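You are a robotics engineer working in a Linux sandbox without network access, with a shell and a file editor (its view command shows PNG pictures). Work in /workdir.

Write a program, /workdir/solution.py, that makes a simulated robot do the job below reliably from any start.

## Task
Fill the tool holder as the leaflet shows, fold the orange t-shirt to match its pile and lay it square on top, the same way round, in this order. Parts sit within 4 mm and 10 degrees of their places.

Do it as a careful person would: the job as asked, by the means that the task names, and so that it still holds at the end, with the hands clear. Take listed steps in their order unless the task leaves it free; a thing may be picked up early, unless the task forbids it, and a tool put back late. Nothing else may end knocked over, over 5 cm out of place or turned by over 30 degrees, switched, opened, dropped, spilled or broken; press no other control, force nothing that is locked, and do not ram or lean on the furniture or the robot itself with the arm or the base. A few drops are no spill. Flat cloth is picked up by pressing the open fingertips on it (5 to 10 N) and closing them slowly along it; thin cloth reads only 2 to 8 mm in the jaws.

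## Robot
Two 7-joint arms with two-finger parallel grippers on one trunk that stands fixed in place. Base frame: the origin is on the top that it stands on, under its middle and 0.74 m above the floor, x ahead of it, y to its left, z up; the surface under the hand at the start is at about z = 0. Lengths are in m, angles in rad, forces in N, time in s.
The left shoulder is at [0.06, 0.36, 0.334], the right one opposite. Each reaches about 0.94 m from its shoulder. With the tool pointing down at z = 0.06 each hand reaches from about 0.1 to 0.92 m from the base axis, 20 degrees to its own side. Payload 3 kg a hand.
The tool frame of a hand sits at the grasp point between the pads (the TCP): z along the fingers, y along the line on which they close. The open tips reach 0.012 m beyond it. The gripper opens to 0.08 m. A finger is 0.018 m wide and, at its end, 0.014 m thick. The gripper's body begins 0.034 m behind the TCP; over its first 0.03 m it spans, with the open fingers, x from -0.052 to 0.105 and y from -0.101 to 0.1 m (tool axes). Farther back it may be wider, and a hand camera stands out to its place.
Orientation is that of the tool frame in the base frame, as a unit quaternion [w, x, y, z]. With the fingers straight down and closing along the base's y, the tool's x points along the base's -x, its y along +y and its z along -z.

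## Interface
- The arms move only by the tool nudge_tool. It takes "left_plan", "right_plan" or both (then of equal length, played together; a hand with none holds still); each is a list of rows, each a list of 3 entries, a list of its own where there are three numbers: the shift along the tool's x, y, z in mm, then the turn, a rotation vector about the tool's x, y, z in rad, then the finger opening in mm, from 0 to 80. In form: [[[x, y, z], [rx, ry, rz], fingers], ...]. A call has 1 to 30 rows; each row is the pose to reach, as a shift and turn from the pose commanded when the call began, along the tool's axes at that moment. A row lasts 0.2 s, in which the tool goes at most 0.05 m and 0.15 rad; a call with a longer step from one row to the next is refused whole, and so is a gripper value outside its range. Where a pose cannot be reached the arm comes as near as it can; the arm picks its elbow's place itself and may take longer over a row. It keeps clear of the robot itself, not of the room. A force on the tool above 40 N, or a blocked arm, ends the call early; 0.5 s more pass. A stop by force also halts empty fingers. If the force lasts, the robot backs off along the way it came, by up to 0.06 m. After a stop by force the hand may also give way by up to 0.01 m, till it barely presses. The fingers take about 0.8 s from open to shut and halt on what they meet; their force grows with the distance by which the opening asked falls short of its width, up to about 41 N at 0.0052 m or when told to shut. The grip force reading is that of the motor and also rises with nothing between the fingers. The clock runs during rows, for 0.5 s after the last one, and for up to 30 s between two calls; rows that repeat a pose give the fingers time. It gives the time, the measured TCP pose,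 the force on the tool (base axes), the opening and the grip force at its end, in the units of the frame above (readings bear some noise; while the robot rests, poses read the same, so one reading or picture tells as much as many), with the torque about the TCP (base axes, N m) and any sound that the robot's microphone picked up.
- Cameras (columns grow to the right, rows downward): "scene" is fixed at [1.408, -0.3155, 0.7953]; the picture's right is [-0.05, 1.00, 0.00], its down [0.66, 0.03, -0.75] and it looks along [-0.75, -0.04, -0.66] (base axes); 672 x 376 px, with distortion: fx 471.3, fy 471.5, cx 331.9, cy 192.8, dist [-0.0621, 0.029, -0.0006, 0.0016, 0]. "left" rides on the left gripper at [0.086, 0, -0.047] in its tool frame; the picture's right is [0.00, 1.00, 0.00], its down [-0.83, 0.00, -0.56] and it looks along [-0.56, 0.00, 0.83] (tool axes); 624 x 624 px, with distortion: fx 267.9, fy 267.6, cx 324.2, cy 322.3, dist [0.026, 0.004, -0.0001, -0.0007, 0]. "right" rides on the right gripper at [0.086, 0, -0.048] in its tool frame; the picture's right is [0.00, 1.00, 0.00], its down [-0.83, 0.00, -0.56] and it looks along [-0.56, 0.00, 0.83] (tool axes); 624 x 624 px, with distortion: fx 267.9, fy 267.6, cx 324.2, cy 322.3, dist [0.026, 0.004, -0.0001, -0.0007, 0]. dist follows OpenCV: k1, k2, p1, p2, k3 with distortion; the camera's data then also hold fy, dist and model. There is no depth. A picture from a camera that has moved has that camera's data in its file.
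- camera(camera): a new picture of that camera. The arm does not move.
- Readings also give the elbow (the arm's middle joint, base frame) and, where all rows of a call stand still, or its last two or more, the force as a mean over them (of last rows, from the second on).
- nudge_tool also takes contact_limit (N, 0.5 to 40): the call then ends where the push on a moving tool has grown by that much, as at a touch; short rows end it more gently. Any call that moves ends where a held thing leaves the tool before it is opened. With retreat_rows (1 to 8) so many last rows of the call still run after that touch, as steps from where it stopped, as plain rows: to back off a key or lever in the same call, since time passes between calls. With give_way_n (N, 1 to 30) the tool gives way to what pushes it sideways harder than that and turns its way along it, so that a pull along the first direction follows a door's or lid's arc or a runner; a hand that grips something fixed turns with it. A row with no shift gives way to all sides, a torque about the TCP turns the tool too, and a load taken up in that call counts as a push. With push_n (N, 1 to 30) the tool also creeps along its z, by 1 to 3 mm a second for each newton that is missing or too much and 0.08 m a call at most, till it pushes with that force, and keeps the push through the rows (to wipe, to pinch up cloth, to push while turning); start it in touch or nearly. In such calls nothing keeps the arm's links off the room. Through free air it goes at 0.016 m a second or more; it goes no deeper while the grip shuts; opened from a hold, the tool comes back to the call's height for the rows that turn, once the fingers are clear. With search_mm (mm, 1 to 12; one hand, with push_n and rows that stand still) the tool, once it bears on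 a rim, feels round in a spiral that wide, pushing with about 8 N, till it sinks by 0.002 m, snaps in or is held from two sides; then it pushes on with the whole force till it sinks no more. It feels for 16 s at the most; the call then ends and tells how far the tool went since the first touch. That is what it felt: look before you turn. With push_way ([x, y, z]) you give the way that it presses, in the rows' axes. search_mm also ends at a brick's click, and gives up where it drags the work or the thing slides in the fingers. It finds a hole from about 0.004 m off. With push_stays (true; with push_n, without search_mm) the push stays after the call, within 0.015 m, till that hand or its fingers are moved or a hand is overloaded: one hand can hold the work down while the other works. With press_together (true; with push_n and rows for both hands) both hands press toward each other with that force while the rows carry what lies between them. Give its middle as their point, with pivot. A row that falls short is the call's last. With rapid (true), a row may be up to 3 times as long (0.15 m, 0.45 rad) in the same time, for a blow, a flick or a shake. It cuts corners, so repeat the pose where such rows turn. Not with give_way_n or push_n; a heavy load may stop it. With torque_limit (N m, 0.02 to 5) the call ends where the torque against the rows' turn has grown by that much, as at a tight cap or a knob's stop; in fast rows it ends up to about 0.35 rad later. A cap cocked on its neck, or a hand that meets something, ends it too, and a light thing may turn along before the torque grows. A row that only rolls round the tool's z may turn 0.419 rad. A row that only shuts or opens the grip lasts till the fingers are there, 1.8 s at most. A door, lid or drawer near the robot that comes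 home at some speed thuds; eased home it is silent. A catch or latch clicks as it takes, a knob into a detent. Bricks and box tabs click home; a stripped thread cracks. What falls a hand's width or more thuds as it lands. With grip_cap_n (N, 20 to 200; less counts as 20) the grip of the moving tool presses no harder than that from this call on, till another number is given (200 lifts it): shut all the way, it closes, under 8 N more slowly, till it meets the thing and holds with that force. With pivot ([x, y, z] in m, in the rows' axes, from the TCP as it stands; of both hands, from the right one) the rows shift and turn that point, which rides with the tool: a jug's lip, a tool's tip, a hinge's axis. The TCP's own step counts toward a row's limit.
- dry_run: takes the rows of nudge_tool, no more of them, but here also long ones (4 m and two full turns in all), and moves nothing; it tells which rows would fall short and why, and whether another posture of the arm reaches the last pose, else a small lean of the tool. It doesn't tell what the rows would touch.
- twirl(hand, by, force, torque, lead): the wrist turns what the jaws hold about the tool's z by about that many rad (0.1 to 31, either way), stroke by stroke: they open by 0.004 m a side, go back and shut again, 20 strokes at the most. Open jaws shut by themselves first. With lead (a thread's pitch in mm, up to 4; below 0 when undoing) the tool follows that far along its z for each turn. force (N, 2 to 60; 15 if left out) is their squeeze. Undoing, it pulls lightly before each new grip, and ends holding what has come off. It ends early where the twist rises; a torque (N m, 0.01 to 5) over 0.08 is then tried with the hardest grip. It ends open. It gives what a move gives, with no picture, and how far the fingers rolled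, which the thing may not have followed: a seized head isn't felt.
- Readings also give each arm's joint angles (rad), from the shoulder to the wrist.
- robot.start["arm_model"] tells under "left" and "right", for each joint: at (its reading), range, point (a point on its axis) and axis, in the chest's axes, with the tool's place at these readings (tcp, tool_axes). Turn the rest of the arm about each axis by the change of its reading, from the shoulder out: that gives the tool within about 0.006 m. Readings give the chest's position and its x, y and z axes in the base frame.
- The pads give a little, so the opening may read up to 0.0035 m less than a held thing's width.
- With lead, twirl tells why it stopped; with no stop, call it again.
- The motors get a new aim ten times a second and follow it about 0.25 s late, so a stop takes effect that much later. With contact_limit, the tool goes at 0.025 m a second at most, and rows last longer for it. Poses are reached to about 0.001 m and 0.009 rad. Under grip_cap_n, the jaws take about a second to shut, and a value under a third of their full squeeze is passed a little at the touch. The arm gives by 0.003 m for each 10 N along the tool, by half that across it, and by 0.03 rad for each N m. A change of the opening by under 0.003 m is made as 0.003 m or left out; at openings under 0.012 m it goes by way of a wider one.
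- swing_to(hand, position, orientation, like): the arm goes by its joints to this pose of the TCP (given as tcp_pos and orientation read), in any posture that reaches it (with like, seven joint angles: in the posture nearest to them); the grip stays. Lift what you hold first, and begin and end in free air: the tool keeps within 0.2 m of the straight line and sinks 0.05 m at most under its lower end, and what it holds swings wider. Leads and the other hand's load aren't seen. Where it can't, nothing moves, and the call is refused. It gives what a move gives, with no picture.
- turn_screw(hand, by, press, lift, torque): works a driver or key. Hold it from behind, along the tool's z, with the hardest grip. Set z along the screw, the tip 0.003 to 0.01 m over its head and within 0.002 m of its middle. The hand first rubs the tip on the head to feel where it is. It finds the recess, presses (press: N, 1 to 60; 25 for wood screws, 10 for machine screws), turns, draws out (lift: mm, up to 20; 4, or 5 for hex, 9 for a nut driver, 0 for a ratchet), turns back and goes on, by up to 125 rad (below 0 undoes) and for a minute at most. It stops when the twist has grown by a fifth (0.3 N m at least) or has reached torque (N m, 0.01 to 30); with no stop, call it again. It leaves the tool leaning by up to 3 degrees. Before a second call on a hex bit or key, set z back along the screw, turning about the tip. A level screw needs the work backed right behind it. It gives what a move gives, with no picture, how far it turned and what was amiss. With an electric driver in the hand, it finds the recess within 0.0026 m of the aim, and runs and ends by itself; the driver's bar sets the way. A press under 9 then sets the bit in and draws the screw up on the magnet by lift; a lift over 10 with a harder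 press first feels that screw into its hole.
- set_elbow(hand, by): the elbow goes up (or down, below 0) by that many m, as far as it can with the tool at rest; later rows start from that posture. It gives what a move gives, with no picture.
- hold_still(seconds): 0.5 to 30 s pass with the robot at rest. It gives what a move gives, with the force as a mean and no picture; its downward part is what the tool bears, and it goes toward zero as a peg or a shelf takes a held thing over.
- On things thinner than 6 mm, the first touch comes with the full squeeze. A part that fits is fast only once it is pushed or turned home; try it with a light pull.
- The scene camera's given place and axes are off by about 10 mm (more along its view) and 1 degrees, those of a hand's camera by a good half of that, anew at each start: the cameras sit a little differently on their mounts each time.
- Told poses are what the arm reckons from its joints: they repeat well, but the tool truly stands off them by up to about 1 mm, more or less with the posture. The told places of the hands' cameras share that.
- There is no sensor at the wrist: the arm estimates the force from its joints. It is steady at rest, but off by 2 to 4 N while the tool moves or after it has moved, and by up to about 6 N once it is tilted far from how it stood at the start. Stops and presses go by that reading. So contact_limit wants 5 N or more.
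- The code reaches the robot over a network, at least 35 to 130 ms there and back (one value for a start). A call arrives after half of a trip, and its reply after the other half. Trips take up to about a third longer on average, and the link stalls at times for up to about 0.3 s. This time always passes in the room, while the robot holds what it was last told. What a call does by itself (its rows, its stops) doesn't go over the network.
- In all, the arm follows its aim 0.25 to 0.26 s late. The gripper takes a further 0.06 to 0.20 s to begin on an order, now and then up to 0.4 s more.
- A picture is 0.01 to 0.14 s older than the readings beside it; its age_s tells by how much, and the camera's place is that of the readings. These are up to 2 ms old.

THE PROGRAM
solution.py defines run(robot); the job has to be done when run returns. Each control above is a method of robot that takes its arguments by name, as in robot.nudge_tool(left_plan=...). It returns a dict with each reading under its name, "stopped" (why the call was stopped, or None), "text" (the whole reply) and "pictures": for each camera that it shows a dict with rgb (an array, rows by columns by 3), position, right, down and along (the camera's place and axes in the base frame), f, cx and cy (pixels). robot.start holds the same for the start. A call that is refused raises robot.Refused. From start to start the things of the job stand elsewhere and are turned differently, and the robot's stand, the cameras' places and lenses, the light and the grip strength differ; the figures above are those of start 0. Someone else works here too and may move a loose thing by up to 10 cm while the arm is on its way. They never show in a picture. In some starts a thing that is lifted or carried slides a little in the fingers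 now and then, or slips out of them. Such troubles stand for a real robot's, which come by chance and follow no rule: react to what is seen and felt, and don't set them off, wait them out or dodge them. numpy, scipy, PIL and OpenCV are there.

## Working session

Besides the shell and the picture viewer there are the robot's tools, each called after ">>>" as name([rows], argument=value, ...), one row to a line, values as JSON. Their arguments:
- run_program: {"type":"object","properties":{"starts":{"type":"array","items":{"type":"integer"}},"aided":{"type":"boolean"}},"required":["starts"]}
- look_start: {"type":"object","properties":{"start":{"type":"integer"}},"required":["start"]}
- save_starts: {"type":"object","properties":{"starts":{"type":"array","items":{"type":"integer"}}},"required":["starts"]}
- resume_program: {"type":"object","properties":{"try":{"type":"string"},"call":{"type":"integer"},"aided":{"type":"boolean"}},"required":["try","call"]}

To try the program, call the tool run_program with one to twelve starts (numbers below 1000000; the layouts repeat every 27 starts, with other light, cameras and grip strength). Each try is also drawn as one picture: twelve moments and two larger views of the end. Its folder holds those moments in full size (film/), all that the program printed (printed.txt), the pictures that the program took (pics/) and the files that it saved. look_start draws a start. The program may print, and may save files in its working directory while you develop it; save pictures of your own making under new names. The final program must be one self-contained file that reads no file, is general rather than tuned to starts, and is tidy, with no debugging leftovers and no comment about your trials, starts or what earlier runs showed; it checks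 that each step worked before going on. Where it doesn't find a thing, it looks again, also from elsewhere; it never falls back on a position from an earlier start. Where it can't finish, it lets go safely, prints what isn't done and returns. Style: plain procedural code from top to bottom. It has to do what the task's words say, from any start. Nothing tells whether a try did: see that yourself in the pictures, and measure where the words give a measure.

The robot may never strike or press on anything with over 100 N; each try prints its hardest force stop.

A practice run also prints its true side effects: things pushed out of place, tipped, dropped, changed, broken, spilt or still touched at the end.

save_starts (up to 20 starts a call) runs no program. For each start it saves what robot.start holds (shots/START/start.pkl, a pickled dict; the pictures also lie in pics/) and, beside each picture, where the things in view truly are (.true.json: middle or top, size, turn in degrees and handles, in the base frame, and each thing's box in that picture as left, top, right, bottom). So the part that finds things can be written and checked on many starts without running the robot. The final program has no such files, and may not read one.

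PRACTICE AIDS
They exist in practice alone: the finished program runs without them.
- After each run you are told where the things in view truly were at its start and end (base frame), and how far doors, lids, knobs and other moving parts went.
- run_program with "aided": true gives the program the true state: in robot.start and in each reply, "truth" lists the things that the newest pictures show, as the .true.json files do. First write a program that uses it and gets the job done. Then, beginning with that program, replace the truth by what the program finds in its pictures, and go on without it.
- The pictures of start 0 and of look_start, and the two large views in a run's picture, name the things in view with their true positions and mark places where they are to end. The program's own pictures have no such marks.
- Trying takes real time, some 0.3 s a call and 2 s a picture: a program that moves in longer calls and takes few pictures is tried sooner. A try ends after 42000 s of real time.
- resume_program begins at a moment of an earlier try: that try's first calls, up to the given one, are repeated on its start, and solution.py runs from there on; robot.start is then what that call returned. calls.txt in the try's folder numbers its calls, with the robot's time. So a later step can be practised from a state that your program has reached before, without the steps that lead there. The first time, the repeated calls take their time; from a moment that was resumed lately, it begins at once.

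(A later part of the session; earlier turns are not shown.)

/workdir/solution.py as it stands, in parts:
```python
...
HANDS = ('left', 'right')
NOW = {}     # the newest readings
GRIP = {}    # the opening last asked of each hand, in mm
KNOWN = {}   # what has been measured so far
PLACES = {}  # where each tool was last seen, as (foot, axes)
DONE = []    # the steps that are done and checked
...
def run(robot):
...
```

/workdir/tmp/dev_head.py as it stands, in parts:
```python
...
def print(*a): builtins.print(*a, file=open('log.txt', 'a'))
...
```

View /workdir/runs/061_start68/film.png

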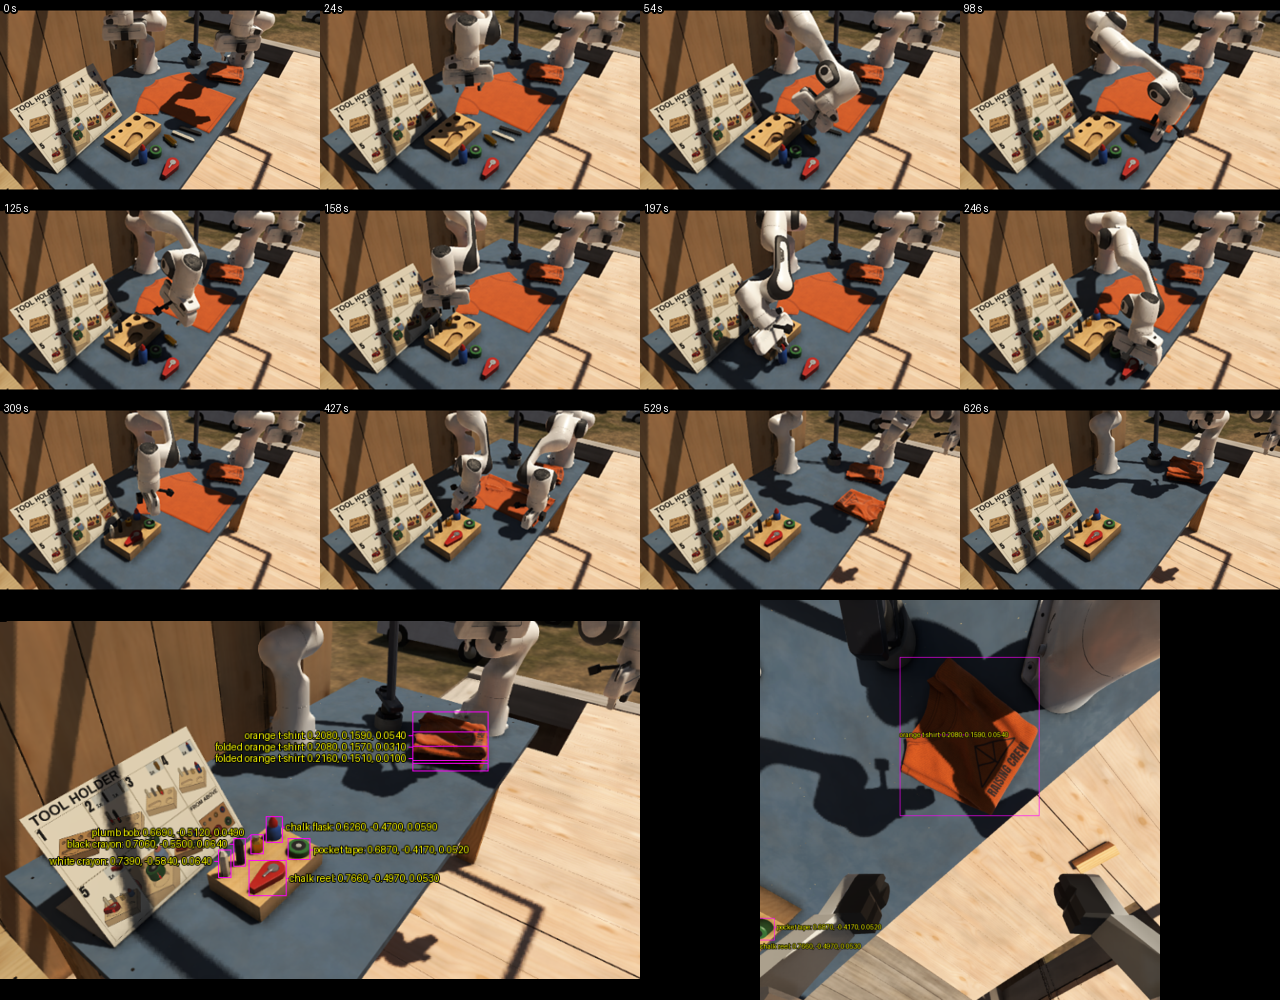

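View /workdir/runs/061_start64/film.png

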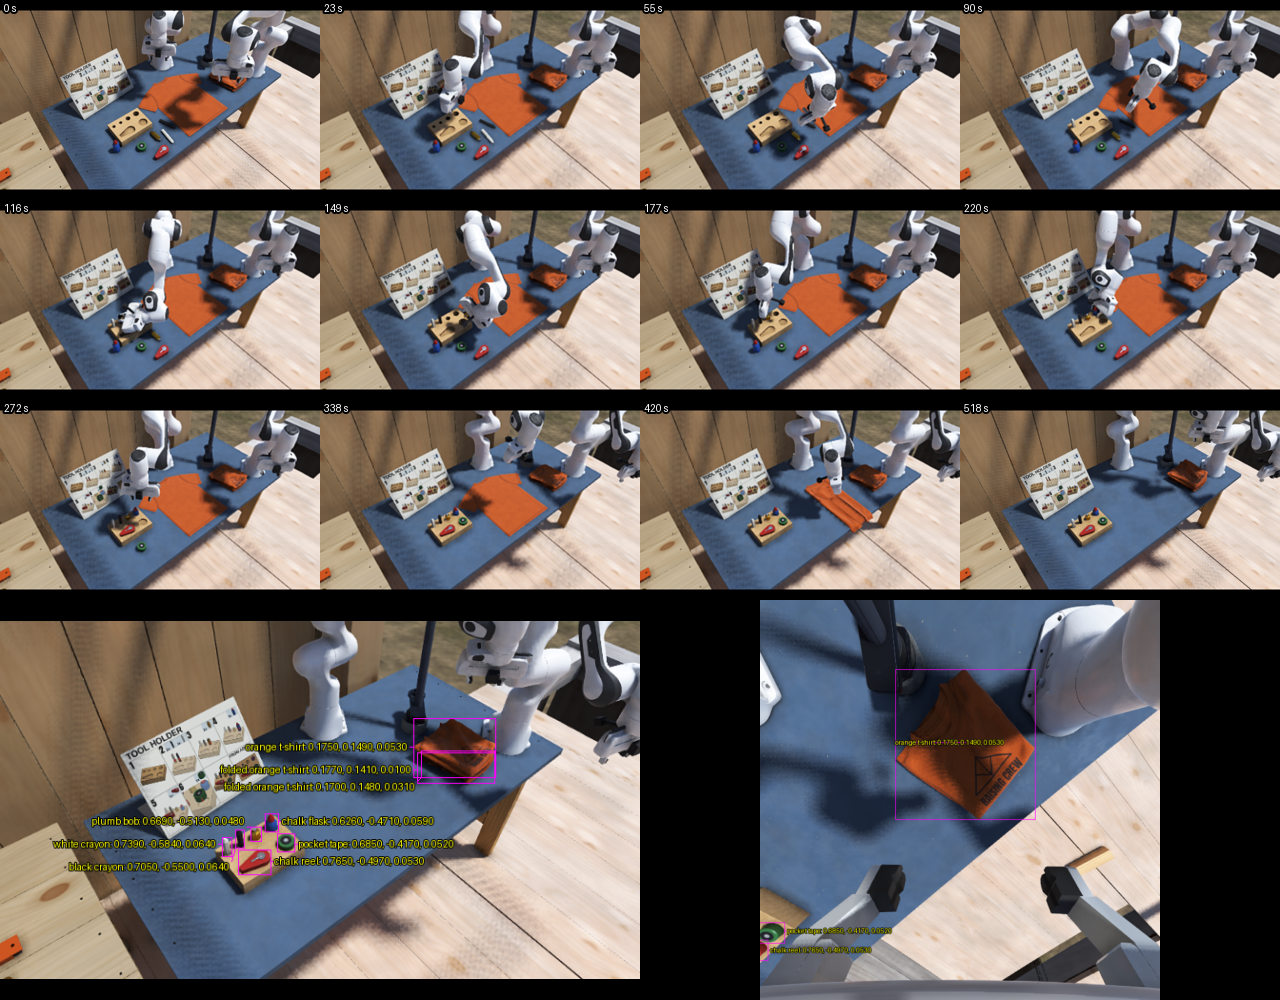

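```bash
cd /workdir; cat > tmp/ends.py <<'E'
import sys,glob,json,cv2,numpy as np
runs=sys.argv[1:]; ims=[]
for r in runs:
    f=sorted(glob.glob(f'/workdir/runs/{r}/pics/*_right.png'))[-1]
    im=cv2.imread(f)
    hsv=cv2.cvtColor(im,cv2.COLOR_BGR2HSV); m=((hsv[...,0]<14)&(hsv[...,1]>170)&(hsv[...,2]>30)).astype(np.uint8); m[400:]=0
    n,l,st,c=cv2.connectedComponentsWithStats(m); k=1+st[1:,4].argmax(); x,y=c[k].astype(int)
    crop=cv2.getRectSubPix(im,(290,290),(float(x),float(y)))
    crop=cv2.resize(crop,None,fx=1.65,fy=1.65,interpolation=cv2.INTER_CUBIC)
    crop=(255*(crop/255.)**0.65).astype(np.uint8)
    cv2.putText(crop,r,(5,18),0,0.6,(255,255,255),2); ims.append(crop)
while len(ims)%4: ims.append(ims[0]*0)
cv2.imwrite('/workdir/tmp/o.png',np.vstack([np.hstack(ims[i:i+4]) for i in range(0,len(ims),4)]))
E
python3 tmp/ends.py 061_start{56,57,61,62,64,67,68,69,70,73,75}
```

```text
(no output)
```

View /workdir/tmp/o.png

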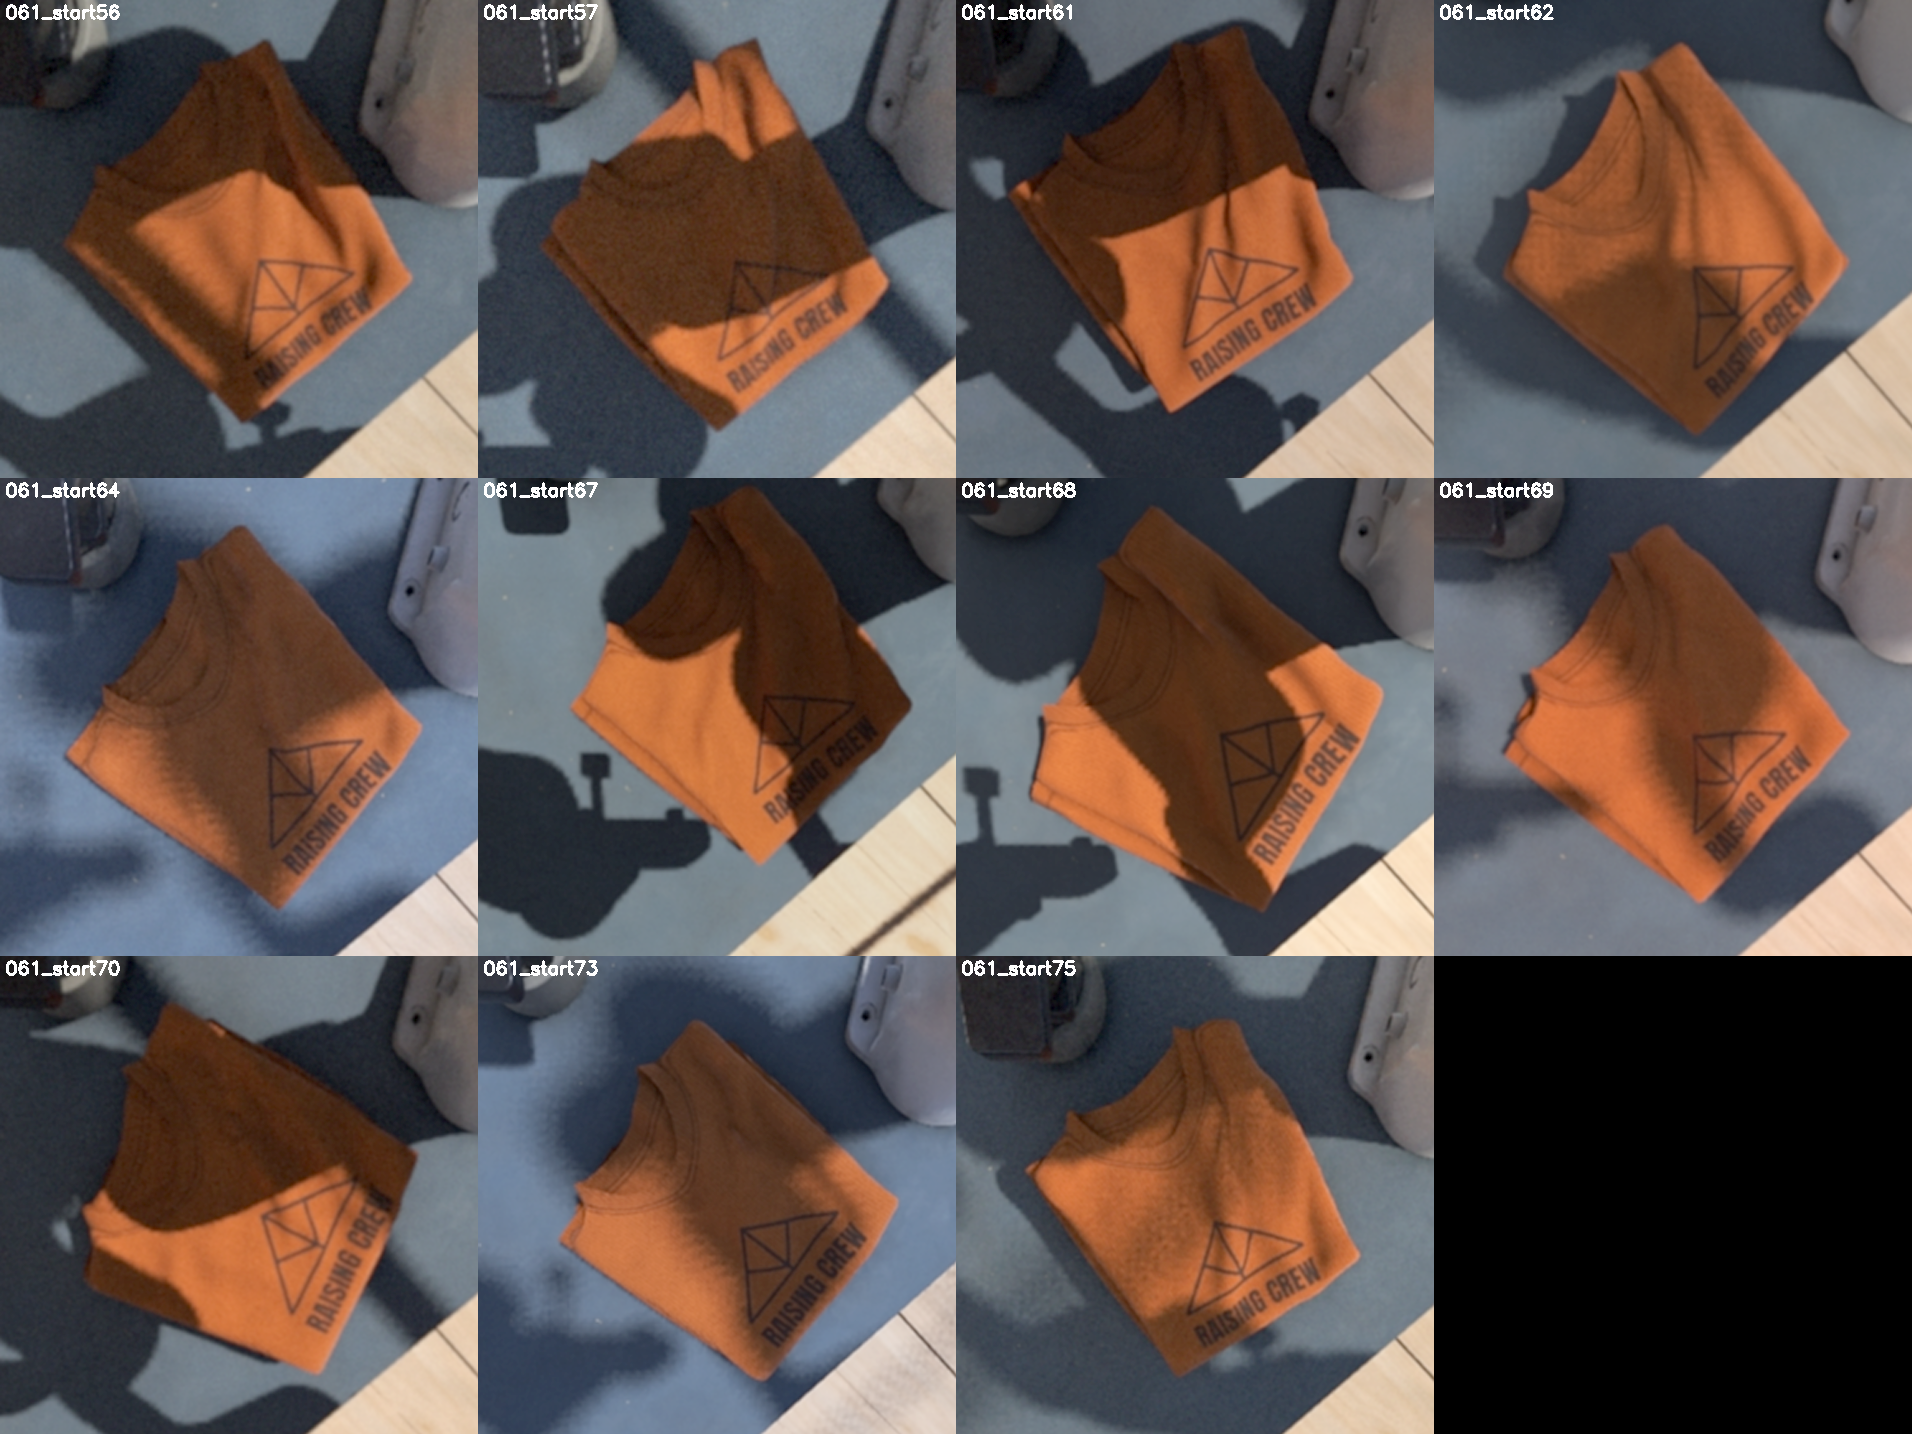

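```bash
cd /workdir; cp solution.py tmp/final_061.py; cat > tmp/dev_log.py <<'E'


import pickle, builtins, sys
LOG = []; CALLS = [0]
np.set_printoptions(precision=4, suppress=True, linewidth=200)
def log(*a): builtins.print(*a, file=open('log.txt', 'a'))
def _stack():
    f, names = sys._getframe(2), []
    while f and f.f_code.co_name != 'run':
        if f.f_code.co_name not in ('play', 'swing_in_parts', 'g', 'photo'): names.append(f'{f.f_code.co_name}:{f.f_lineno}')
        f = f.f_back
    return '>'.join(names[::-1])
def _wrap(robot):
    class R:
        start, Refused = robot.start, robot.Refused
        def __getattr__(self, k):
            f = getattr(robot, k)
            def g(**kw):
                CALLS[0] += 1
                try: r = f(**kw)
                except robot.Refused as e:
                    log(CALLS[0], 'REFUSED', k, _stack(), str(e)[:200]); raise
                if k == 'camera': NOW['truth'] = r.get('truth', [])
                elif k != 'dry_run':
                    r.pop('truth', None)
                    hands = [h for h in HANDS if h + '_plan' in kw or kw.get('hand') == h]
                    log(CALLS[0], r['clock'], _stack(), *[f"| {h[0]} {r[h + '_tcp_pos']} F{r[h + '_contact_force']} w{r[h + '_width']}" for h in hands])
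                    if r['stopped']: log('      STOP' if 'contact_limit' not in kw else '      touch', r['stopped'][:600 if 'contact_limit' not in kw else 160])
                    extra = [l for l in r['text'].split('\n') if any(w in l for w in ('sound', 'heard', 'went', 'short', 'thud', 'click', 'reach'))]
                    if extra: log('      text', [e[:160] for e in extra])
                return r
            return g
    return R()

_photo = photo
def photo(robot):
    p = _photo(robot); f = sys._getframe(1)
    keep = {k: f.f_locals[k] for k in ('name', 'hold', 'inserted') if k in f.f_locals}
    tag = f.f_code.co_name
    pickle.dump(dict(picture={k: v for k, v in p.items() if k != 'free'}, now={k: v for k, v in NOW.items() if k != 'pictures'}, known=KNOWN, places=PLACES, done=DONE, tag=tag, call=CALLS[0], **keep), open('%02d_%s.pkl' % (len(LOG), tag), 'wb')); LOG.append(tag)
    log(CALLS[0], 'PHOTO', len(LOG) - 1, tag, keep.get('name'))
    return p
def _staged(name):
    f = globals()[name]
    def g(*a):
        shirt = f(*a); KNOWN['_shirt'] = shirt
        pickle.dump(dict(known=KNOWN), open('state_%03d_%s.pkl' % (CALLS[0], name), 'wb')); log('STATE', name, CALLS[0])
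        return shirt
    globals()[name] = g
for _n in ('measure_shirt', 'measure_pile'): _staged(_n)
def _init(robot):
    NOW.update(robot.start); GRIP.update({h: 1000 * NOW[h + '_width'] for h in HANDS})
    if 'arm_model' in robot.start: KNOWN.update(arms=robot.start['arm_model'], mount=np.zeros(6))
    return _wrap(robot)
E
cat > tmp/full.sh <<'E'
#!/bin/bash
cd /workdir; cat src/[a-z]_*.py tmp/dev_log.py > solution.py; printf '_run = run\ndef run(robot): _run(_wrap(robot))\n' >> solution.py; python3 -c "import ast;ast.parse(open('solution.py').read())"
E
tmp/full.sh; tail -3 solution.py
```

```text
    return _wrap(robot)
_run = run
def run(robot): _run(_wrap(robot))
```

>>> run_program(starts=[64,67,68,73,74], aided=true)

```text
start 64: the program ran to its end; ended at 593 s after 368 calls; force stops 1, the hardest at 40 N; side effects: none; picture: runs/062_start64/film.png
truly, at the start (base frame, m): chalk reel middle [0.861, -0.289, 0.016], turned 144.0 degrees; pocket tape middle [0.837, -0.404, 0.015], turned 118.0 degrees; plumb bob middle [0.75, -0.335, 0.013], turned 138.0 degrees; white crayon middle [0.744, -0.264, 0.009], turned 130.0 degrees; black crayon middle [0.652, -0.271, 0.009], turned 155.0 degrees; chalk flask middle [0.866, -0.541, 0.051], turned 138.0 degrees; orange t-shirt middle [0.418, -0.19, 0.002], its own corners (two of the hem, then the upper outer ends) [[0.473, 0.122, 0.002], [0.73, -0.136, 0.003], [0.522, -0.474, 0.003], [0.134, -0.086, 0.003]], the middle of its top edge [0.26, -0.349, 0.002], 100% lying open; tool holder leaflet middle [0.452, -0.74, 0.133], turned 141.0 degrees
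truly, at the end (base frame, m): chalk reel middle [0.765, -0.496, 0.053], turned 135.0 degrees; pocket tape middle [0.686, -0.418, 0.052], turned 22.0 degrees; plumb bob middle [0.669, -0.512, 0.049], turned 78.0 degrees; white crayon middle [0.738, -0.584, 0.064], turned -48.0 degrees; black crayon middle [0.706, -0.551, 0.064], turned -2.0 degrees; chalk flask middle [0.626, -0.471, 0.059], turned 162.0 degrees; orange t-shirt middle [0.174, 0.152, 0.053], its own corners (two of the hem, then the upper outer ends) [[0.134, 0.039, 0.056], [0.08, 0.084, 0.052], [0.134, 0.156, 0.05], [0.132, 0.166, 0.057]], the middle of its top edge [0.097, 0.06, 0.049], 27% lying open; folded orange t-shirt middle [0.17, 0.148, 0.031], turned 144.0 degrees; folded orange t-shirt middle [0.177, 0.141, 0.01], turned 141.0 degrees
The holder is filled and the shirt lies folded on its pile.

start 67: the program ran to its end; ended at 541 s after 354 calls; force stops 1, the hardest at 40 N; side effects: none; picture: runs/062_start67/film.png
truly, at the start (base frame, m): chalk reel middle [0.888, -0.34, 0.016], turned 153.0 degrees; pocket tape middle [0.791, -0.383, 0.015], turned 123.0 degrees; plumb bob middle [0.745, -0.331, 0.013], turned 127.0 degrees; white crayon middle [0.724, -0.278, 0.009], turned 128.0 degrees; black crayon middle [0.603, -0.312, 0.009], turned 123.0 degrees; chalk flask middle [0.841, -0.451, 0.051], turned 129.0 degrees; orange t-shirt middle [0.418, -0.19, 0.002], its own corners (two of the hem, then the upper outer ends) [[0.473, 0.122, 0.002], [0.73, -0.136, 0.003], [0.522, -0.474, 0.003], [0.134, -0.086, 0.003]], the middle of its top edge [0.259, -0.349, 0.002], 100% lying open; tool holder leaflet middle [0.59, -0.749, 0.133], turned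 143.0 degrees
truly, at the end (base frame, m): chalk reel middle [0.765, -0.497, 0.053], turned 136.0 degrees; pocket tape middle [0.686, -0.417, 0.052], turned -121.0 degrees; plumb bob middle [0.669, -0.513, 0.049], turned -1.0 degrees; white crayon middle [0.738, -0.583, 0.064], turned -3.0 degrees; black crayon middle [0.705, -0.551, 0.064], turned -3.0 degrees; chalk flask middle [0.625, -0.47, 0.059], turned 120.0 degrees; orange t-shirt middle [0.233, 0.153, 0.053], its own corners (two of the hem, then the upper outer ends) [[0.182, 0.057, 0.051], [0.136, 0.098, 0.057], [0.192, 0.142, 0.047], [0.17, 0.163, 0.056]], the middle of its top edge [0.146, 0.071, 0.048], 27% lying open; folded orange t-shirt middle [0.225, 0.152, 0.031], turned 134.0 degrees; folded orange t-shirt middle [0.23, 0.152, 0.01], turned 132.0 degrees
The holder is filled and the shirt lies folded on its pile.

start 68: the program ran to its end; ended at 494 s after 314 calls; force stops 0; side effects: none; picture: runs/062_start68/film.png
truly, at the start (base frame, m): chalk reel middle [0.909, -0.362, 0.016], turned 139.0 degrees; pocket tape middle [0.816, -0.406, 0.015], turned 141.0 degrees; plumb bob middle [0.754, -0.33, 0.013], turned 120.0 degrees; white crayon middle [0.737, -0.265, 0.009], turned 141.0 degrees; black crayon middle [0.706, -0.221, 0.009], turned 146.0 degrees; chalk flask middle [0.847, -0.463, 0.051], turned 137.0 degrees; orange t-shirt middle [0.418, -0.19, 0.002], its own corners (two of the hem, then the upper outer ends) [[0.473, 0.122, 0.002], [0.73, -0.136, 0.003], [0.522, -0.474, 0.003], [0.134, -0.086, 0.003]], the middle of its top edge [0.259, -0.349, 0.002], 100% lying open; tool holder leaflet middle [0.644, -0.75, 0.133], turned 141.0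 degrees
truly, at the end (base frame, m): chalk reel middle [0.767, -0.498, 0.053], turned 135.0 degrees; pocket tape middle [0.686, -0.418, 0.052], turned 163.0 degrees; plumb bob middle [0.667, -0.515, 0.049], turned -42.0 degrees; white crayon middle [0.739, -0.583, 0.064], turned -3.0 degrees; black crayon middle [0.705, -0.55, 0.064], turned -3.0 degrees; chalk flask middle [0.626, -0.47, 0.059], turned 44.0 degrees; orange t-shirt middle [0.212, 0.157, 0.053], its own corners (two of the hem, then the upper outer ends) [[0.186, 0.044, 0.05], [0.136, 0.075, 0.058], [0.174, 0.148, 0.048], [0.157, 0.149, 0.058]], the middle of its top edge [0.154, 0.06, 0.05], 27% lying open; folded orange t-shirt middle [0.208, 0.157, 0.031], turned 152.0 degrees; folded orange t-shirt middle [0.216, 0.151, 0.01], turned 149.0 degrees
The holder is filled and the shirt lies folded on its pile.

start 73: the program ran to its end; ended at 521 s after 311 calls; force stops 0; side effects: none; picture: runs/062_start73/film.png
truly, at the start (base frame, m): chalk reel middle [0.862, -0.3, 0.016], turned 143.0 degrees; pocket tape middle [0.819, -0.406, 0.015], turned 143.0 degrees; plumb bob middle [0.756, -0.34, 0.013], turned 140.0 degrees; white crayon middle [0.755, -0.246, 0.009], turned 144.0 degrees; black crayon middle [0.628, -0.303, 0.009], turned 118.0 degrees; chalk flask middle [0.889, -0.442, 0.051], turned 160.0 degrees; orange t-shirt middle [0.418, -0.19, 0.002], its own corners (two of the hem, then the upper outer ends) [[0.473, 0.122, 0.002], [0.73, -0.136, 0.003], [0.522, -0.474, 0.003], [0.134, -0.086, 0.003]], the middle of its top edge [0.26, -0.349, 0.002], 100% lying open; tool holder leaflet middle [0.581, -0.773, 0.133], turned 134.0 degrees
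truly, at the end (base frame, m): chalk reel middle [0.766, -0.496, 0.053], turned 135.0 degrees; pocket tape middle [0.687, -0.417, 0.052], turned 160.0 degrees; plumb bob middle [0.67, -0.514, 0.049], turned -19.0 degrees; white crayon middle [0.74, -0.583, 0.064], turned -2.0 degrees; black crayon middle [0.705, -0.55, 0.064], turned -3.0 degrees; chalk flask middle [0.625, -0.471, 0.059], turned 127.0 degrees; orange t-shirt middle [0.211, 0.167, 0.054], its own corners (two of the hem, then the upper outer ends) [[0.163, 0.055, 0.049], [0.112, 0.097, 0.058], [0.169, 0.183, 0.05], [0.172, 0.171, 0.066]], the middle of its top edge [0.132, 0.091, 0.048], 27% lying open
The holder is filled and the shirt lies folded on its pile.

start 74: the program ran to its end; ended at 500 s after 311 calls; force stops 0; side effects: none; picture: runs/062_start74/film.png
truly, at the start (base frame, m): chalk reel middle [0.899, -0.338, 0.016], turned 124.0 degrees; pocket tape middle [0.83, -0.418, 0.015], turned 136.0 degrees; plumb bob middle [0.756, -0.33, 0.013], turned 136.0 degrees; white crayon middle [0.718, -0.298, 0.009], turned 142.0 degrees; black crayon middle [0.655, -0.277, 0.009], turned 142.0 degrees; chalk flask middle [0.872, -0.481, 0.051], turned 133.0 degrees; orange t-shirt middle [0.418, -0.19, 0.002], its own corners (two of the hem, then the upper outer ends) [[0.473, 0.122, 0.002], [0.73, -0.136, 0.003], [0.522, -0.474, 0.003], [0.134, -0.086, 0.003]], the middle of its top edge [0.259, -0.349, 0.002], 100% lying open; tool holder leaflet middle [0.537, -0.767, 0.133], turned 140.0 degrees
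truly, at the end (base frame, m): chalk reel middle [0.766, -0.498, 0.053], turned 135.0 degrees; pocket tape middle [0.685, -0.418, 0.052], turned -67.0 degrees; plumb bob middle [0.668, -0.514, 0.048], turned -29.0 degrees; white crayon middle [0.74, -0.584, 0.064], turned -19.0 degrees; black crayon middle [0.706, -0.551, 0.064], turned -4.0 degrees; chalk flask middle [0.626, -0.47, 0.059], turned 88.0 degrees; orange t-shirt middle [0.203, 0.139, 0.053], its own corners (two of the hem, then the upper outer ends) [[0.135, 0.056, 0.055], [0.096, 0.102, 0.052], [0.171, 0.148, 0.049], [0.154, 0.156, 0.058]], the middle of its top edge [0.101, 0.081, 0.05], 27% lying open; folded orange t-shirt middle [0.202, 0.133, 0.031], turned 127.0 degrees; folded orange t-shirt middle [0.202, 0.137, 0.01], turned 125.0 degrees
The holder is filled and the shirt lies folded on its pile.
```

```bash
cd /workdir; for s in 64 67; do echo == $s; grep -n -B8 -A14 "STOP" runs/062_start$s/log.txt | cut -c1-420; done
```

```text
== 64
33-33 59.6 seat_tool:932>try_seating:915>insert:825>carry:795>travel:259>swing:226 | r [0.7428, -0.5721, 0.2101] F[3.0, -1.4, -0.8] w0.0161
34-34 60.9 seat_tool:932>try_seating:915>insert:825>carry:795>travel:259>move:211 | r [0.743, -0.5725, 0.1445] F[2.3, -1.2, -1.4] w0.0161
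35-35 61.7 seat_tool:932>try_seating:915>insert:825>carry:795>settle:754>move:211 | r [0.7427, -0.5728, 0.1443] F[2.3, -2.1, -1.4] w0.0161
36-36 63.0 seat_tool:932>try_seating:915>insert:829>lower_into_hole:802>move:211 | r [0.7429, -0.5727, 0.1374] F[2.8, -1.4, -0.1] w0.0161
37-      touch stopped in row 3 (right hand): the force on the tool changed by as much as was asked; the commanded pose now lies on the row's line, as far along as the tool go
38-37 64.1 seat_tool:932>try_seating:915>insert:829>lower_into_hole:802>move:211 | r [0.7431, -0.5728, 0.1375] F[2.3, -1.2, -0.3] w0.0161
39-      touch stopped in row 2 (right hand): the force on the tool changed by as much as was asked; the commanded pose now lies on the row's line, as far along as the tool go
40-38 71.5 seat_tool:932>try_seating:915>insert:829>lower_into_hole:804 | r [0.7444, -0.5697, 0.0962] F[1.9, -1.8, 0.4] w0.0161
41:      STOP stopped in row 3 (right hand): it sank and bears again, or is held from two sides; the commanded pose is now the measured one
42-      text ['the right tool went since the first touch: [0.0012, 0.0031, -0.0414]']
43-39 72.8 seat_tool:932>try_seating:918>let_go:766>set_fingers:215 | r [0.7444, -0.5697, 0.0962] F[2.0, -1.7, 0.1] w0.0211
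44-40 73.8 seat_tool:932>try_seating:918>let_go:767>set_fingers:215 | r [0.7444, -0.5697, 0.0961] F[2.0, -1.9, 0.1] w0.0301
45-41 75.0 seat_tool:932>try_seating:918>let_go:768>rise:220>move:211 | r [0.7444, -0.5695, 0.1655] F[2.3, -1.7, -1.1] w0.0301
46-42 76.5 seat_tool:937>look_round:897>set_fingers:215 | r [0.7446, -0.5695, 0.1658] F[2.0, -1.5, -0.7] w0.08
47-43 78.8 seat_tool:937>look_round:899>travel:259>swing:226 | r [0.6796, -0.4195, 0.2499] F[1.0, -0.8, 0.0] w0.08
48-44 79.7 seat_tool:937>look_round:899>travel:259>move:211 | r [0.6798, -0.4207, 0.2496] F[0.9, -0.7, -0.1] w0.08
49-45 PHOTO 6 look_round white crayon
50-46 88.0 seat_tool:932>try_seating:912>pick_up:774>travel:259>swing:226 | r [0.6604, -0.2436, 0.2102] F[1.0, -2.9, 0.7] w0.08
51-47 89.6 seat_tool:932>try_seating:912>pick_up:774>travel:259>move:211 | r [0.6605, -0.2432, 0.0751] F[0.5, 0.8, -0.3] w0.08
52-48 91.0 seat_tool:932>try_seating:912>pick_up:776>set_fingers:215 | r [0.6608, -0.2434, 0.0747] F[0.5, 0.6, -0.6] w0.0301
53-49 PHOTO 7 pick_up black crayon
54-50 92.6 seat_tool:932>try_seating:912>pick_up:781>move:211 | r [0.6641, -0.2392, 0.0609] F[0.8, -1.3, -0.7] w0.0301
55-51 95.0 seat_tool:932>try_seating:912>pick_up:782>move:211 | r [0.6644, -0.2392, 0.0162] F[0.8, -1.4, 0.0] w0.0301
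--
115-110 183.1 seat_tool:932>try_seating:912>pick_up:781>move:211 | r [0.7025, -0.2414, 0.061] F[-0.5, -1.0, 0.5] w0.0409
116-111 185.6 seat_tool:932>try_seating:912>pick_up:782>move:211 | r [0.7029, -0.2426, 0.0166] F[0.5, -0.8, 0.7] w0.0409
117-112 186.4 seat_tool:932>try_seating:912>pick_up:782>settle:754>move:211 | r [0.7028, -0.2422, 0.0155] F[0.3, -0.7, 0.3] w0.0409
118-113 187.2 seat_tool:932>try_seating:912>pick_up:782>settle:754>move:211 | r [0.7023, -0.243, 0.0161] F[0.9, -1.3, 0.2] w0.0409
119-114 188.1 seat_tool:932>try_seating:912>pick_up:782>settle:754>move:211 | r [0.703, -0.2418, 0.0158] F[1.2, -1.7, 0.7] w0.0409
120-115 189.1 seat_tool:932>try_seating:912>pick_up:783>set_fingers:215 | r [0.703, -0.2419, 0.0157] F[0.6, -1.3, 0.4] w0.0285
121-116 190.3 seat_tool:932>try_seating:912>pick_up:785>move:211 | r [0.7024, -0.242, 0.0459] F[0.1, -0.7, -2.7] w0.0285
122-117 191.7 seat_tool:932>try_seating:915>insert:825>carry:795>travel:259>rise:220>move:211 | r [0.7017, -0.2424, 0.1258] F[1.0, -1.8, 0.6] w0.0
123:      STOP stopped in row 3 (right hand): the held thing left the tool; the commanded pose is now the measured one
124-118 193.0 seat_tool:932>try_seating:918>let_go:766>set_fingers:215 | r [0.7019, -0.2423, 0.1257] F[1.1, -1.8, 0.9] w0.004
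125-119 194.2 seat_tool:932>try_seating:918>let_go:767>set_fingers:215 | r [0.7019, -0.2423, 0.1257] F[1.0, -1.7, 0.9] w0.0409
126-120 195.4 seat_tool:932>try_seating:918>let_go:768>rise:220>move:211 | r [0.7018, -0.2423, 0.1963] F[1.7, -0.7, -1.4] w0.0409
127-121 196.9 seat_tool:937>look_round:897>set_fingers:215 | r [0.7018, -0.2425, 0.1959] F[1.7, -0.9, -1.0] w0.08
128-122 200.3 seat_tool:937>look_round:899>travel:259>swing:226 | r [0.6798, -0.4203, 0.2504] F[-0.4, -1.3, 0.3] w0.08
129-123 201.1 seat_tool:937>look_round:899>travel:259>move:211 | r [0.6798, -0.4203, 0.2486] F[-0.9, -1.2, -0.2] w0.08
130-124 PHOTO 14 look_round plumb bob
131-125 206.6 seat_tool:932>try_seating:912>pick_up:774>travel:259>swing:226 | r [0.6111, -0.2737, 0.0748] F[-0.3, -0.8, 0.3] w0.08
132-126 207.4 seat_tool:932>try_seating:912>pick_up:774>travel:259>move:211 | r [0.6112, -0.2722, 0.0763] F[-0.1, -0.8, 0.8] w0.08
133-127 208.7 seat_tool:932>try_seating:912>pick_up:776>set_fingers:215 | r [0.6112, -0.2722, 0.0762] F[0.1, -0.6, 0.5] w0.0409
134-128 PHOTO 15 pick_up plumb bob
135-129 210.3 seat_tool:932>try_seating:912>pick_up:781>move:211 | r [0.6137, -0.2721, 0.0599] F[0.1, -0.8, 0.5] w0.0409
136-130 212.7 seat_tool:932>try_seating:912>pick_up:782>move:211 | r [0.6138, -0.2722, 0.0168] F[1.0, -0.5, 0.3] w0.0409
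137-131 213.6 seat_tool:932>try_seating:912>pick_up:782>settle:754>move:211 | r [0.6138, -0.2721, 0.0153] F[1.5, -0.7, 0.2] w0.0409
--
293-STATE measure_shirt 281
294-282 442.8 fold_side:1189>turn_in_flap:1161>pinch_edges:1104>set_fingers:215 | r [0.4502, -0.154, 0.379] F[-0.1, -1.0, 0.2] w0.0372
295-283 444.7 fold_side:1189>turn_in_flap:1161>pinch_edges:1105>travel:259>swing:226 | r [0.4946, -0.4109, 0.1194] F[-0.1, -1.2, 0.6] w0.0372
296-284 445.7 fold_side:1189>turn_in_flap:1161>pinch_edges:1105>travel:259>move:211 | r [0.4953, -0.4111, 0.0646] F[-1.0, -1.3, 2.0] w0.0372
297-285 446.9 fold_side:1189>turn_in_flap:1161>pinch_edges:1104>set_fingers:215 | l [0.4002, 0.5492, 0.2499] F[1.1, 0.7, 0.4] w0.0369
298-286 450.6 fold_side:1189>turn_in_flap:1161>pinch_edges:1105>travel:259>swing:226 | l [0.6653, -0.0887, 0.0619] F[1.3, 1.3, 2.0] w0.0369
299-287 451.4 fold_side:1189>turn_in_flap:1161>pinch_edges:1105>travel:259>move:211 | l [0.6654, -0.0883, 0.062] F[1.4, 1.2, 2.6] w0.0369
300-288 453.0 fold_side:1189>turn_in_flap:1161>pinch_edges:1107 | l [0.6653, -0.0884, 0.0201] F[1.5, 0.3, 0.4] w0.0369 | r [0.4949, -0.411, 0.0237] F[0.2, -0.8, 1.2] w0.0372
301:      STOP stopped in row 5 (right hand): the force on the tool passed its limit at 40 N (the readings are from after the stop); the commanded pose is now the measured one
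302-289 454.6 fold_side:1189>turn_in_flap:1161>pinch_edges:1111>release:1085>go:1076 | l [0.6655, -0.0886, 0.0706] F[-0.2, -0.6, 0.5] w0.045 | r [0.4947, -0.4111, 0.0744] F[-0.1, -0.3, 0.0] w0.045
303-290 455.7 fold_side:1189>turn_in_flap:1161>pinch_edges:1104>set_fingers:215 | r [0.4944, -0.4111, 0.074] F[-0.3, 0.0, 0.0] w0.0372
304-291 456.7 fold_side:1189>turn_in_flap:1161>pinch_edges:1104>set_fingers:215 | l [0.6655, -0.0886, 0.0706] F[-0.2, -0.7, 0.2] w0.0369
305-292 461.2 fold_side:1189>turn_in_flap:1161>pinch_edges:1107 | l [0.6525, -0.0765, 0.0145] F[2.6, -0.8, 4.3] w0.0034 | r [0.4835, -0.399, 0.0162] F[1.8, -1.6, 4.4] w0.0025
306-293 464.6 fold_side:1189>turn_in_flap:1168 | l [0.5768, -0.0041, 0.0223] F[0.8, -0.6, 2.3] w0.0034 | r [0.2756, -0.201, 0.0284] F[1.9, -0.7, 1.0] w0.0025
307-295 472.2 fold_side:1189>turn_in_flap:1174>stroke_out:1137 | l [0.5658, 0.0056, 0.0814] F[1.3, 1.2, -0.3] w0.0747 | r [0.2644, -0.191, 0.0888] F[0.2, -1.0, -1.1] w0.0747
308-296 473.2 fold_side:1190>measure_shirt:1059>look_down:1015>set_fingers:215 | r [0.2644, -0.1909, 0.0886] F[0.2, -1.0, -1.1] w0.0797
309-297 476.1 fold_side:1190>measure_shirt:1059>look_down:1018>park_left:1010>travel:259>swing:226 | l [0.3999, 0.5497, 0.2496] F[2.3, 1.1, 1.0] w0.0747
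310-298 477.0 fold_side:1190>measure_shirt:1059>look_down:1018>park_left:1010>travel:259>move:211 | l [0.3997, 0.5497, 0.2507] F[2.2, 1.4, 1.0] w0.0747
311-299 478.9 fold_side:1190>measure_shirt:1059>look_down:1019>travel:259>swing:226 | r [0.4098, -0.1087, 0.3795] F[0.1, -0.6, -1.0] w0.0797
312-300 479.7 fold_side:1190>measure_shirt:1059>look_down:1019>travel:259>move:211 | r [0.4097, -0.1088, 0.3787] F[0.3, -0.7, -0.8] w0.0797
313-301 PHOTO 27 look_down None
314-STATE measure_shirt 301
315-302 481.0 draw_from_base:1202>slide:1144>set_fingers:215 | r [0.4097, -0.1089, 0.3787] F[0.1, -0.8, -0.7] w0.0797
== 67
160-160 PHOTO 15 pick_up chalk reel
161-161 237.0 seat_tool:932>try_seating:912>pick_up:781>move:211 | r [0.8668, -0.3282, 0.0732] F[0.3, -0.9, -0.7] w0.069
162-162 239.3 seat_tool:932>try_seating:912>pick_up:782>move:211 | r [0.8676, -0.3292, 0.0305] F[0.1, 0.1, 0.6] w0.069
163-163 240.1 seat_tool:932>try_seating:912>pick_up:782>settle:754>move:211 | r [0.8676, -0.3284, 0.029] F[0.5, 0.0, 0.4] w0.069
164-164 240.8 seat_tool:932>try_seating:912>pick_up:782>settle:754>move:211 | r [0.8674, -0.329, 0.029] F[-0.3, 0.1, 0.4] w0.069
165-165 242.5 seat_tool:932>try_seating:912>pick_up:783>set_fingers:215 | r [0.8673, -0.3287, 0.0289] F[-0.4, 0.0, 0.3] w0.0507
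166-166 243.7 seat_tool:932>try_seating:912>pick_up:785>move:211 | r [0.8669, -0.329, 0.0596] F[-0.5, -0.8, -0.3] w0.0515
167-167 244.4 seat_tool:932>try_seating:915>insert:825>carry:795>travel:259>rise:220>move:211 | r [0.8672, -0.3287, 0.0667] F[-0.6, -1.1, 0.7] w0.0
168:      STOP stopped in row 1 (right hand): the held thing left the tool; the commanded pose is now the measured one
169-168 245.3 seat_tool:932>try_seating:918>let_go:766>set_fingers:215 | r [0.8674, -0.3289, 0.0665] F[-1.1, -0.2, -0.7] w0.0039
170-169 246.7 seat_tool:932>try_seating:918>let_go:767>set_fingers:215 | r [0.8675, -0.329, 0.0665] F[-1.2, -0.2, -0.8] w0.069
171-170 247.8 seat_tool:932>try_seating:918>let_go:768>rise:220>move:211 | r [0.8673, -0.3293, 0.1365] F[0.3, -1.2, -1.3] w0.069
172-171 248.8 seat_tool:937>look_round:897>set_fingers:215 | r [0.8674, -0.3293, 0.1365] F[0.2, -1.1, -0.7] w0.08
173-172 251.1 seat_tool:937>look_round:899>travel:259>swing:226 | r [0.6799, -0.4205, 0.2503] F[0.6, -0.9, -0.3] w0.08
174-173 252.0 seat_tool:937>look_round:899>travel:259>move:211 | r [0.6801, -0.4195, 0.2498] F[0.1, -0.7, -0.8] w0.08
175-174 PHOTO 16 look_round chalk reel
176-175 256.2 seat_tool:932>try_seating:912>pick_up:774>travel:259>swing:226 | r [0.7886, -0.3826, 0.1823] F[0.2, -0.3, -0.8] w0.08
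177-176 258.6 seat_tool:932>try_seating:912>pick_up:774>travel:259>swing:226 | r [0.858, -0.3273, 0.0891] F[-0.5, -0.5, 0.2] w0.08
178-177 259.3 seat_tool:932>try_seating:912>pick_up:774>travel:259>move:211 | r [0.8571, -0.3272, 0.0893] F[-0.3, -0.8, 0.3] w0.08
179-178 260.2 seat_tool:932>try_seating:912>pick_up:776>set_fingers:215 | r [0.8571, -0.3274, 0.0891] F[0.1, -0.1, -0.5] w0.069
180-179 PHOTO 17 pick_up chalk reel
181-180 261.7 seat_tool:932>try_seating:912>pick_up:781>move:211 | r [0.8573, -0.3279, 0.0736] F[0.0, -0.4, -0.6] w0.069
182-181 264.1 seat_tool:932>try_seating:912>pick_up:782>move:211 | r [0.857, -0.3281, 0.0305] F[-0.2, -0.5, -0.3] w0.069
--
256-STATE measure_shirt 251
257-252 361.2 fold_side:1189>turn_in_flap:1161>pinch_edges:1104>set_fingers:215 | r [0.4682, -0.138, 0.3789] F[-0.5, -0.4, -0.6] w0.0371
258-253 363.3 fold_side:1189>turn_in_flap:1161>pinch_edges:1105>travel:259>swing:226 | r [0.1485, -0.0729, 0.0895] F[-1.3, 0.6, -0.9] w0.0371
259-254 364.1 fold_side:1189>turn_in_flap:1161>pinch_edges:1105>travel:259>move:211 | r [0.1472, -0.0735, 0.0643] F[0.7, -0.6, -1.3] w0.0371
260-255 365.4 fold_side:1189>turn_in_flap:1161>pinch_edges:1104>set_fingers:215 | l [0.4, 0.5495, 0.2497] F[-1.6, -1.4, -0.7] w0.0374
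261-256 367.9 fold_side:1189>turn_in_flap:1161>pinch_edges:1105>travel:259>swing:226 | l [0.4693, 0.1043, 0.0618] F[-2.4, -1.1, 1.9] w0.0374
262-257 368.7 fold_side:1189>turn_in_flap:1161>pinch_edges:1105>travel:259>move:211 | l [0.4694, 0.1046, 0.0621] F[-2.3, -1.2, 1.9] w0.0374
263-258 371.8 fold_side:1189>turn_in_flap:1161>pinch_edges:1107 | l [0.4736, 0.1001, 0.0141] F[-1.2, -1.4, 2.4] w0.0172 | r [0.1516, -0.076, 0.0157] F[0.4, -1.9, 0.1] w0.0152
264:      STOP stopped in row 13 (left hand): the force on the tool passed its limit at 40 N (the readings are from after the stop); the commanded pose is now the measured one
265-259 373.1 fold_side:1189>turn_in_flap:1161>pinch_edges:1111>release:1085>go:1076 | l [0.4727, 0.1006, 0.0637] F[-1.1, -0.7, 0.3] w0.0452 | r [0.1509, -0.0762, 0.0658] F[0.2, -0.5, -0.9] w0.0449
266-260 374.1 fold_side:1189>turn_in_flap:1161>pinch_edges:1104>set_fingers:215 | r [0.1509, -0.0761, 0.0657] F[0.1, -0.6, -0.7] w0.0371
267-261 375.1 fold_side:1189>turn_in_flap:1161>pinch_edges:1104>set_fingers:215 | l [0.4731, 0.1004, 0.0637] F[-1.1, -0.7, 0.3] w0.0371
268-262 379.4 fold_side:1189>turn_in_flap:1161>pinch_edges:1107 | l [0.4825, 0.0908, 0.0143] F[-2.3, 0.4, 7.8] w0.0023 | r [0.1614, -0.0844, 0.0159] F[-1.8, 0.5, 12.3] w0.0027
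269-263 382.8 fold_side:1189>turn_in_flap:1168 | l [0.5572, 0.0164, 0.0211] F[-0.9, -0.6, 1.1] w0.0023 | r [0.3673, -0.2904, 0.0214] F[-0.3, -0.6, -0.2] w0.0027
270-264 385.0 fold_side:1189>turn_in_flap:1172>go:1076 | l [0.51, 0.0626, 0.0245] F[-0.1, -1.8, -1.1] w0.0023 | r [0.3207, -0.2434, 0.0279] F[1.0, -0.2, -0.7] w0.0027
271-266 392.4 fold_side:1189>turn_in_flap:1174>stroke_out:1137 | l [0.5204, 0.0523, 0.0841] F[-1.7, -0.6, -0.1] w0.0745 | r [0.3315, -0.2542, 0.0877] F[-0.6, -1.6, -1.8] w0.0749
272-267 393.4 fold_side:1190>measure_shirt:1059>look_down:1015>set_fingers:215 | r [0.3314, -0.2541, 0.0877] F[-0.5, -1.0, -1.7] w0.08
273-268 396.1 fold_side:1190>measure_shirt:1059>look_down:1018>park_left:1010>travel:259>swing:226 | l [0.3996, 0.5506, 0.2502] F[-0.7, -1.4, 0.4] w0.0745
274-269 396.9 fold_side:1190>measure_shirt:1059>look_down:1018>park_left:1010>travel:259>move:211 | l [0.3996, 0.5491, 0.2501] F[-0.9, -1.2, 0.2] w0.0745
275-270 398.7 fold_side:1190>measure_shirt:1059>look_down:1019>travel:259>swing:226 | r [0.4504, -0.1499, 0.3793] F[-0.8, -0.8, -1.4] w0.08
276-271 399.4 fold_side:1190>measure_shirt:1059>look_down:1019>travel:259>move:211 | r [0.4503, -0.1509, 0.3788] F[0.6, -0.4, -0.9] w0.08
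277-272 PHOTO 24 look_down None
278-STATE measure_shirt 272
```

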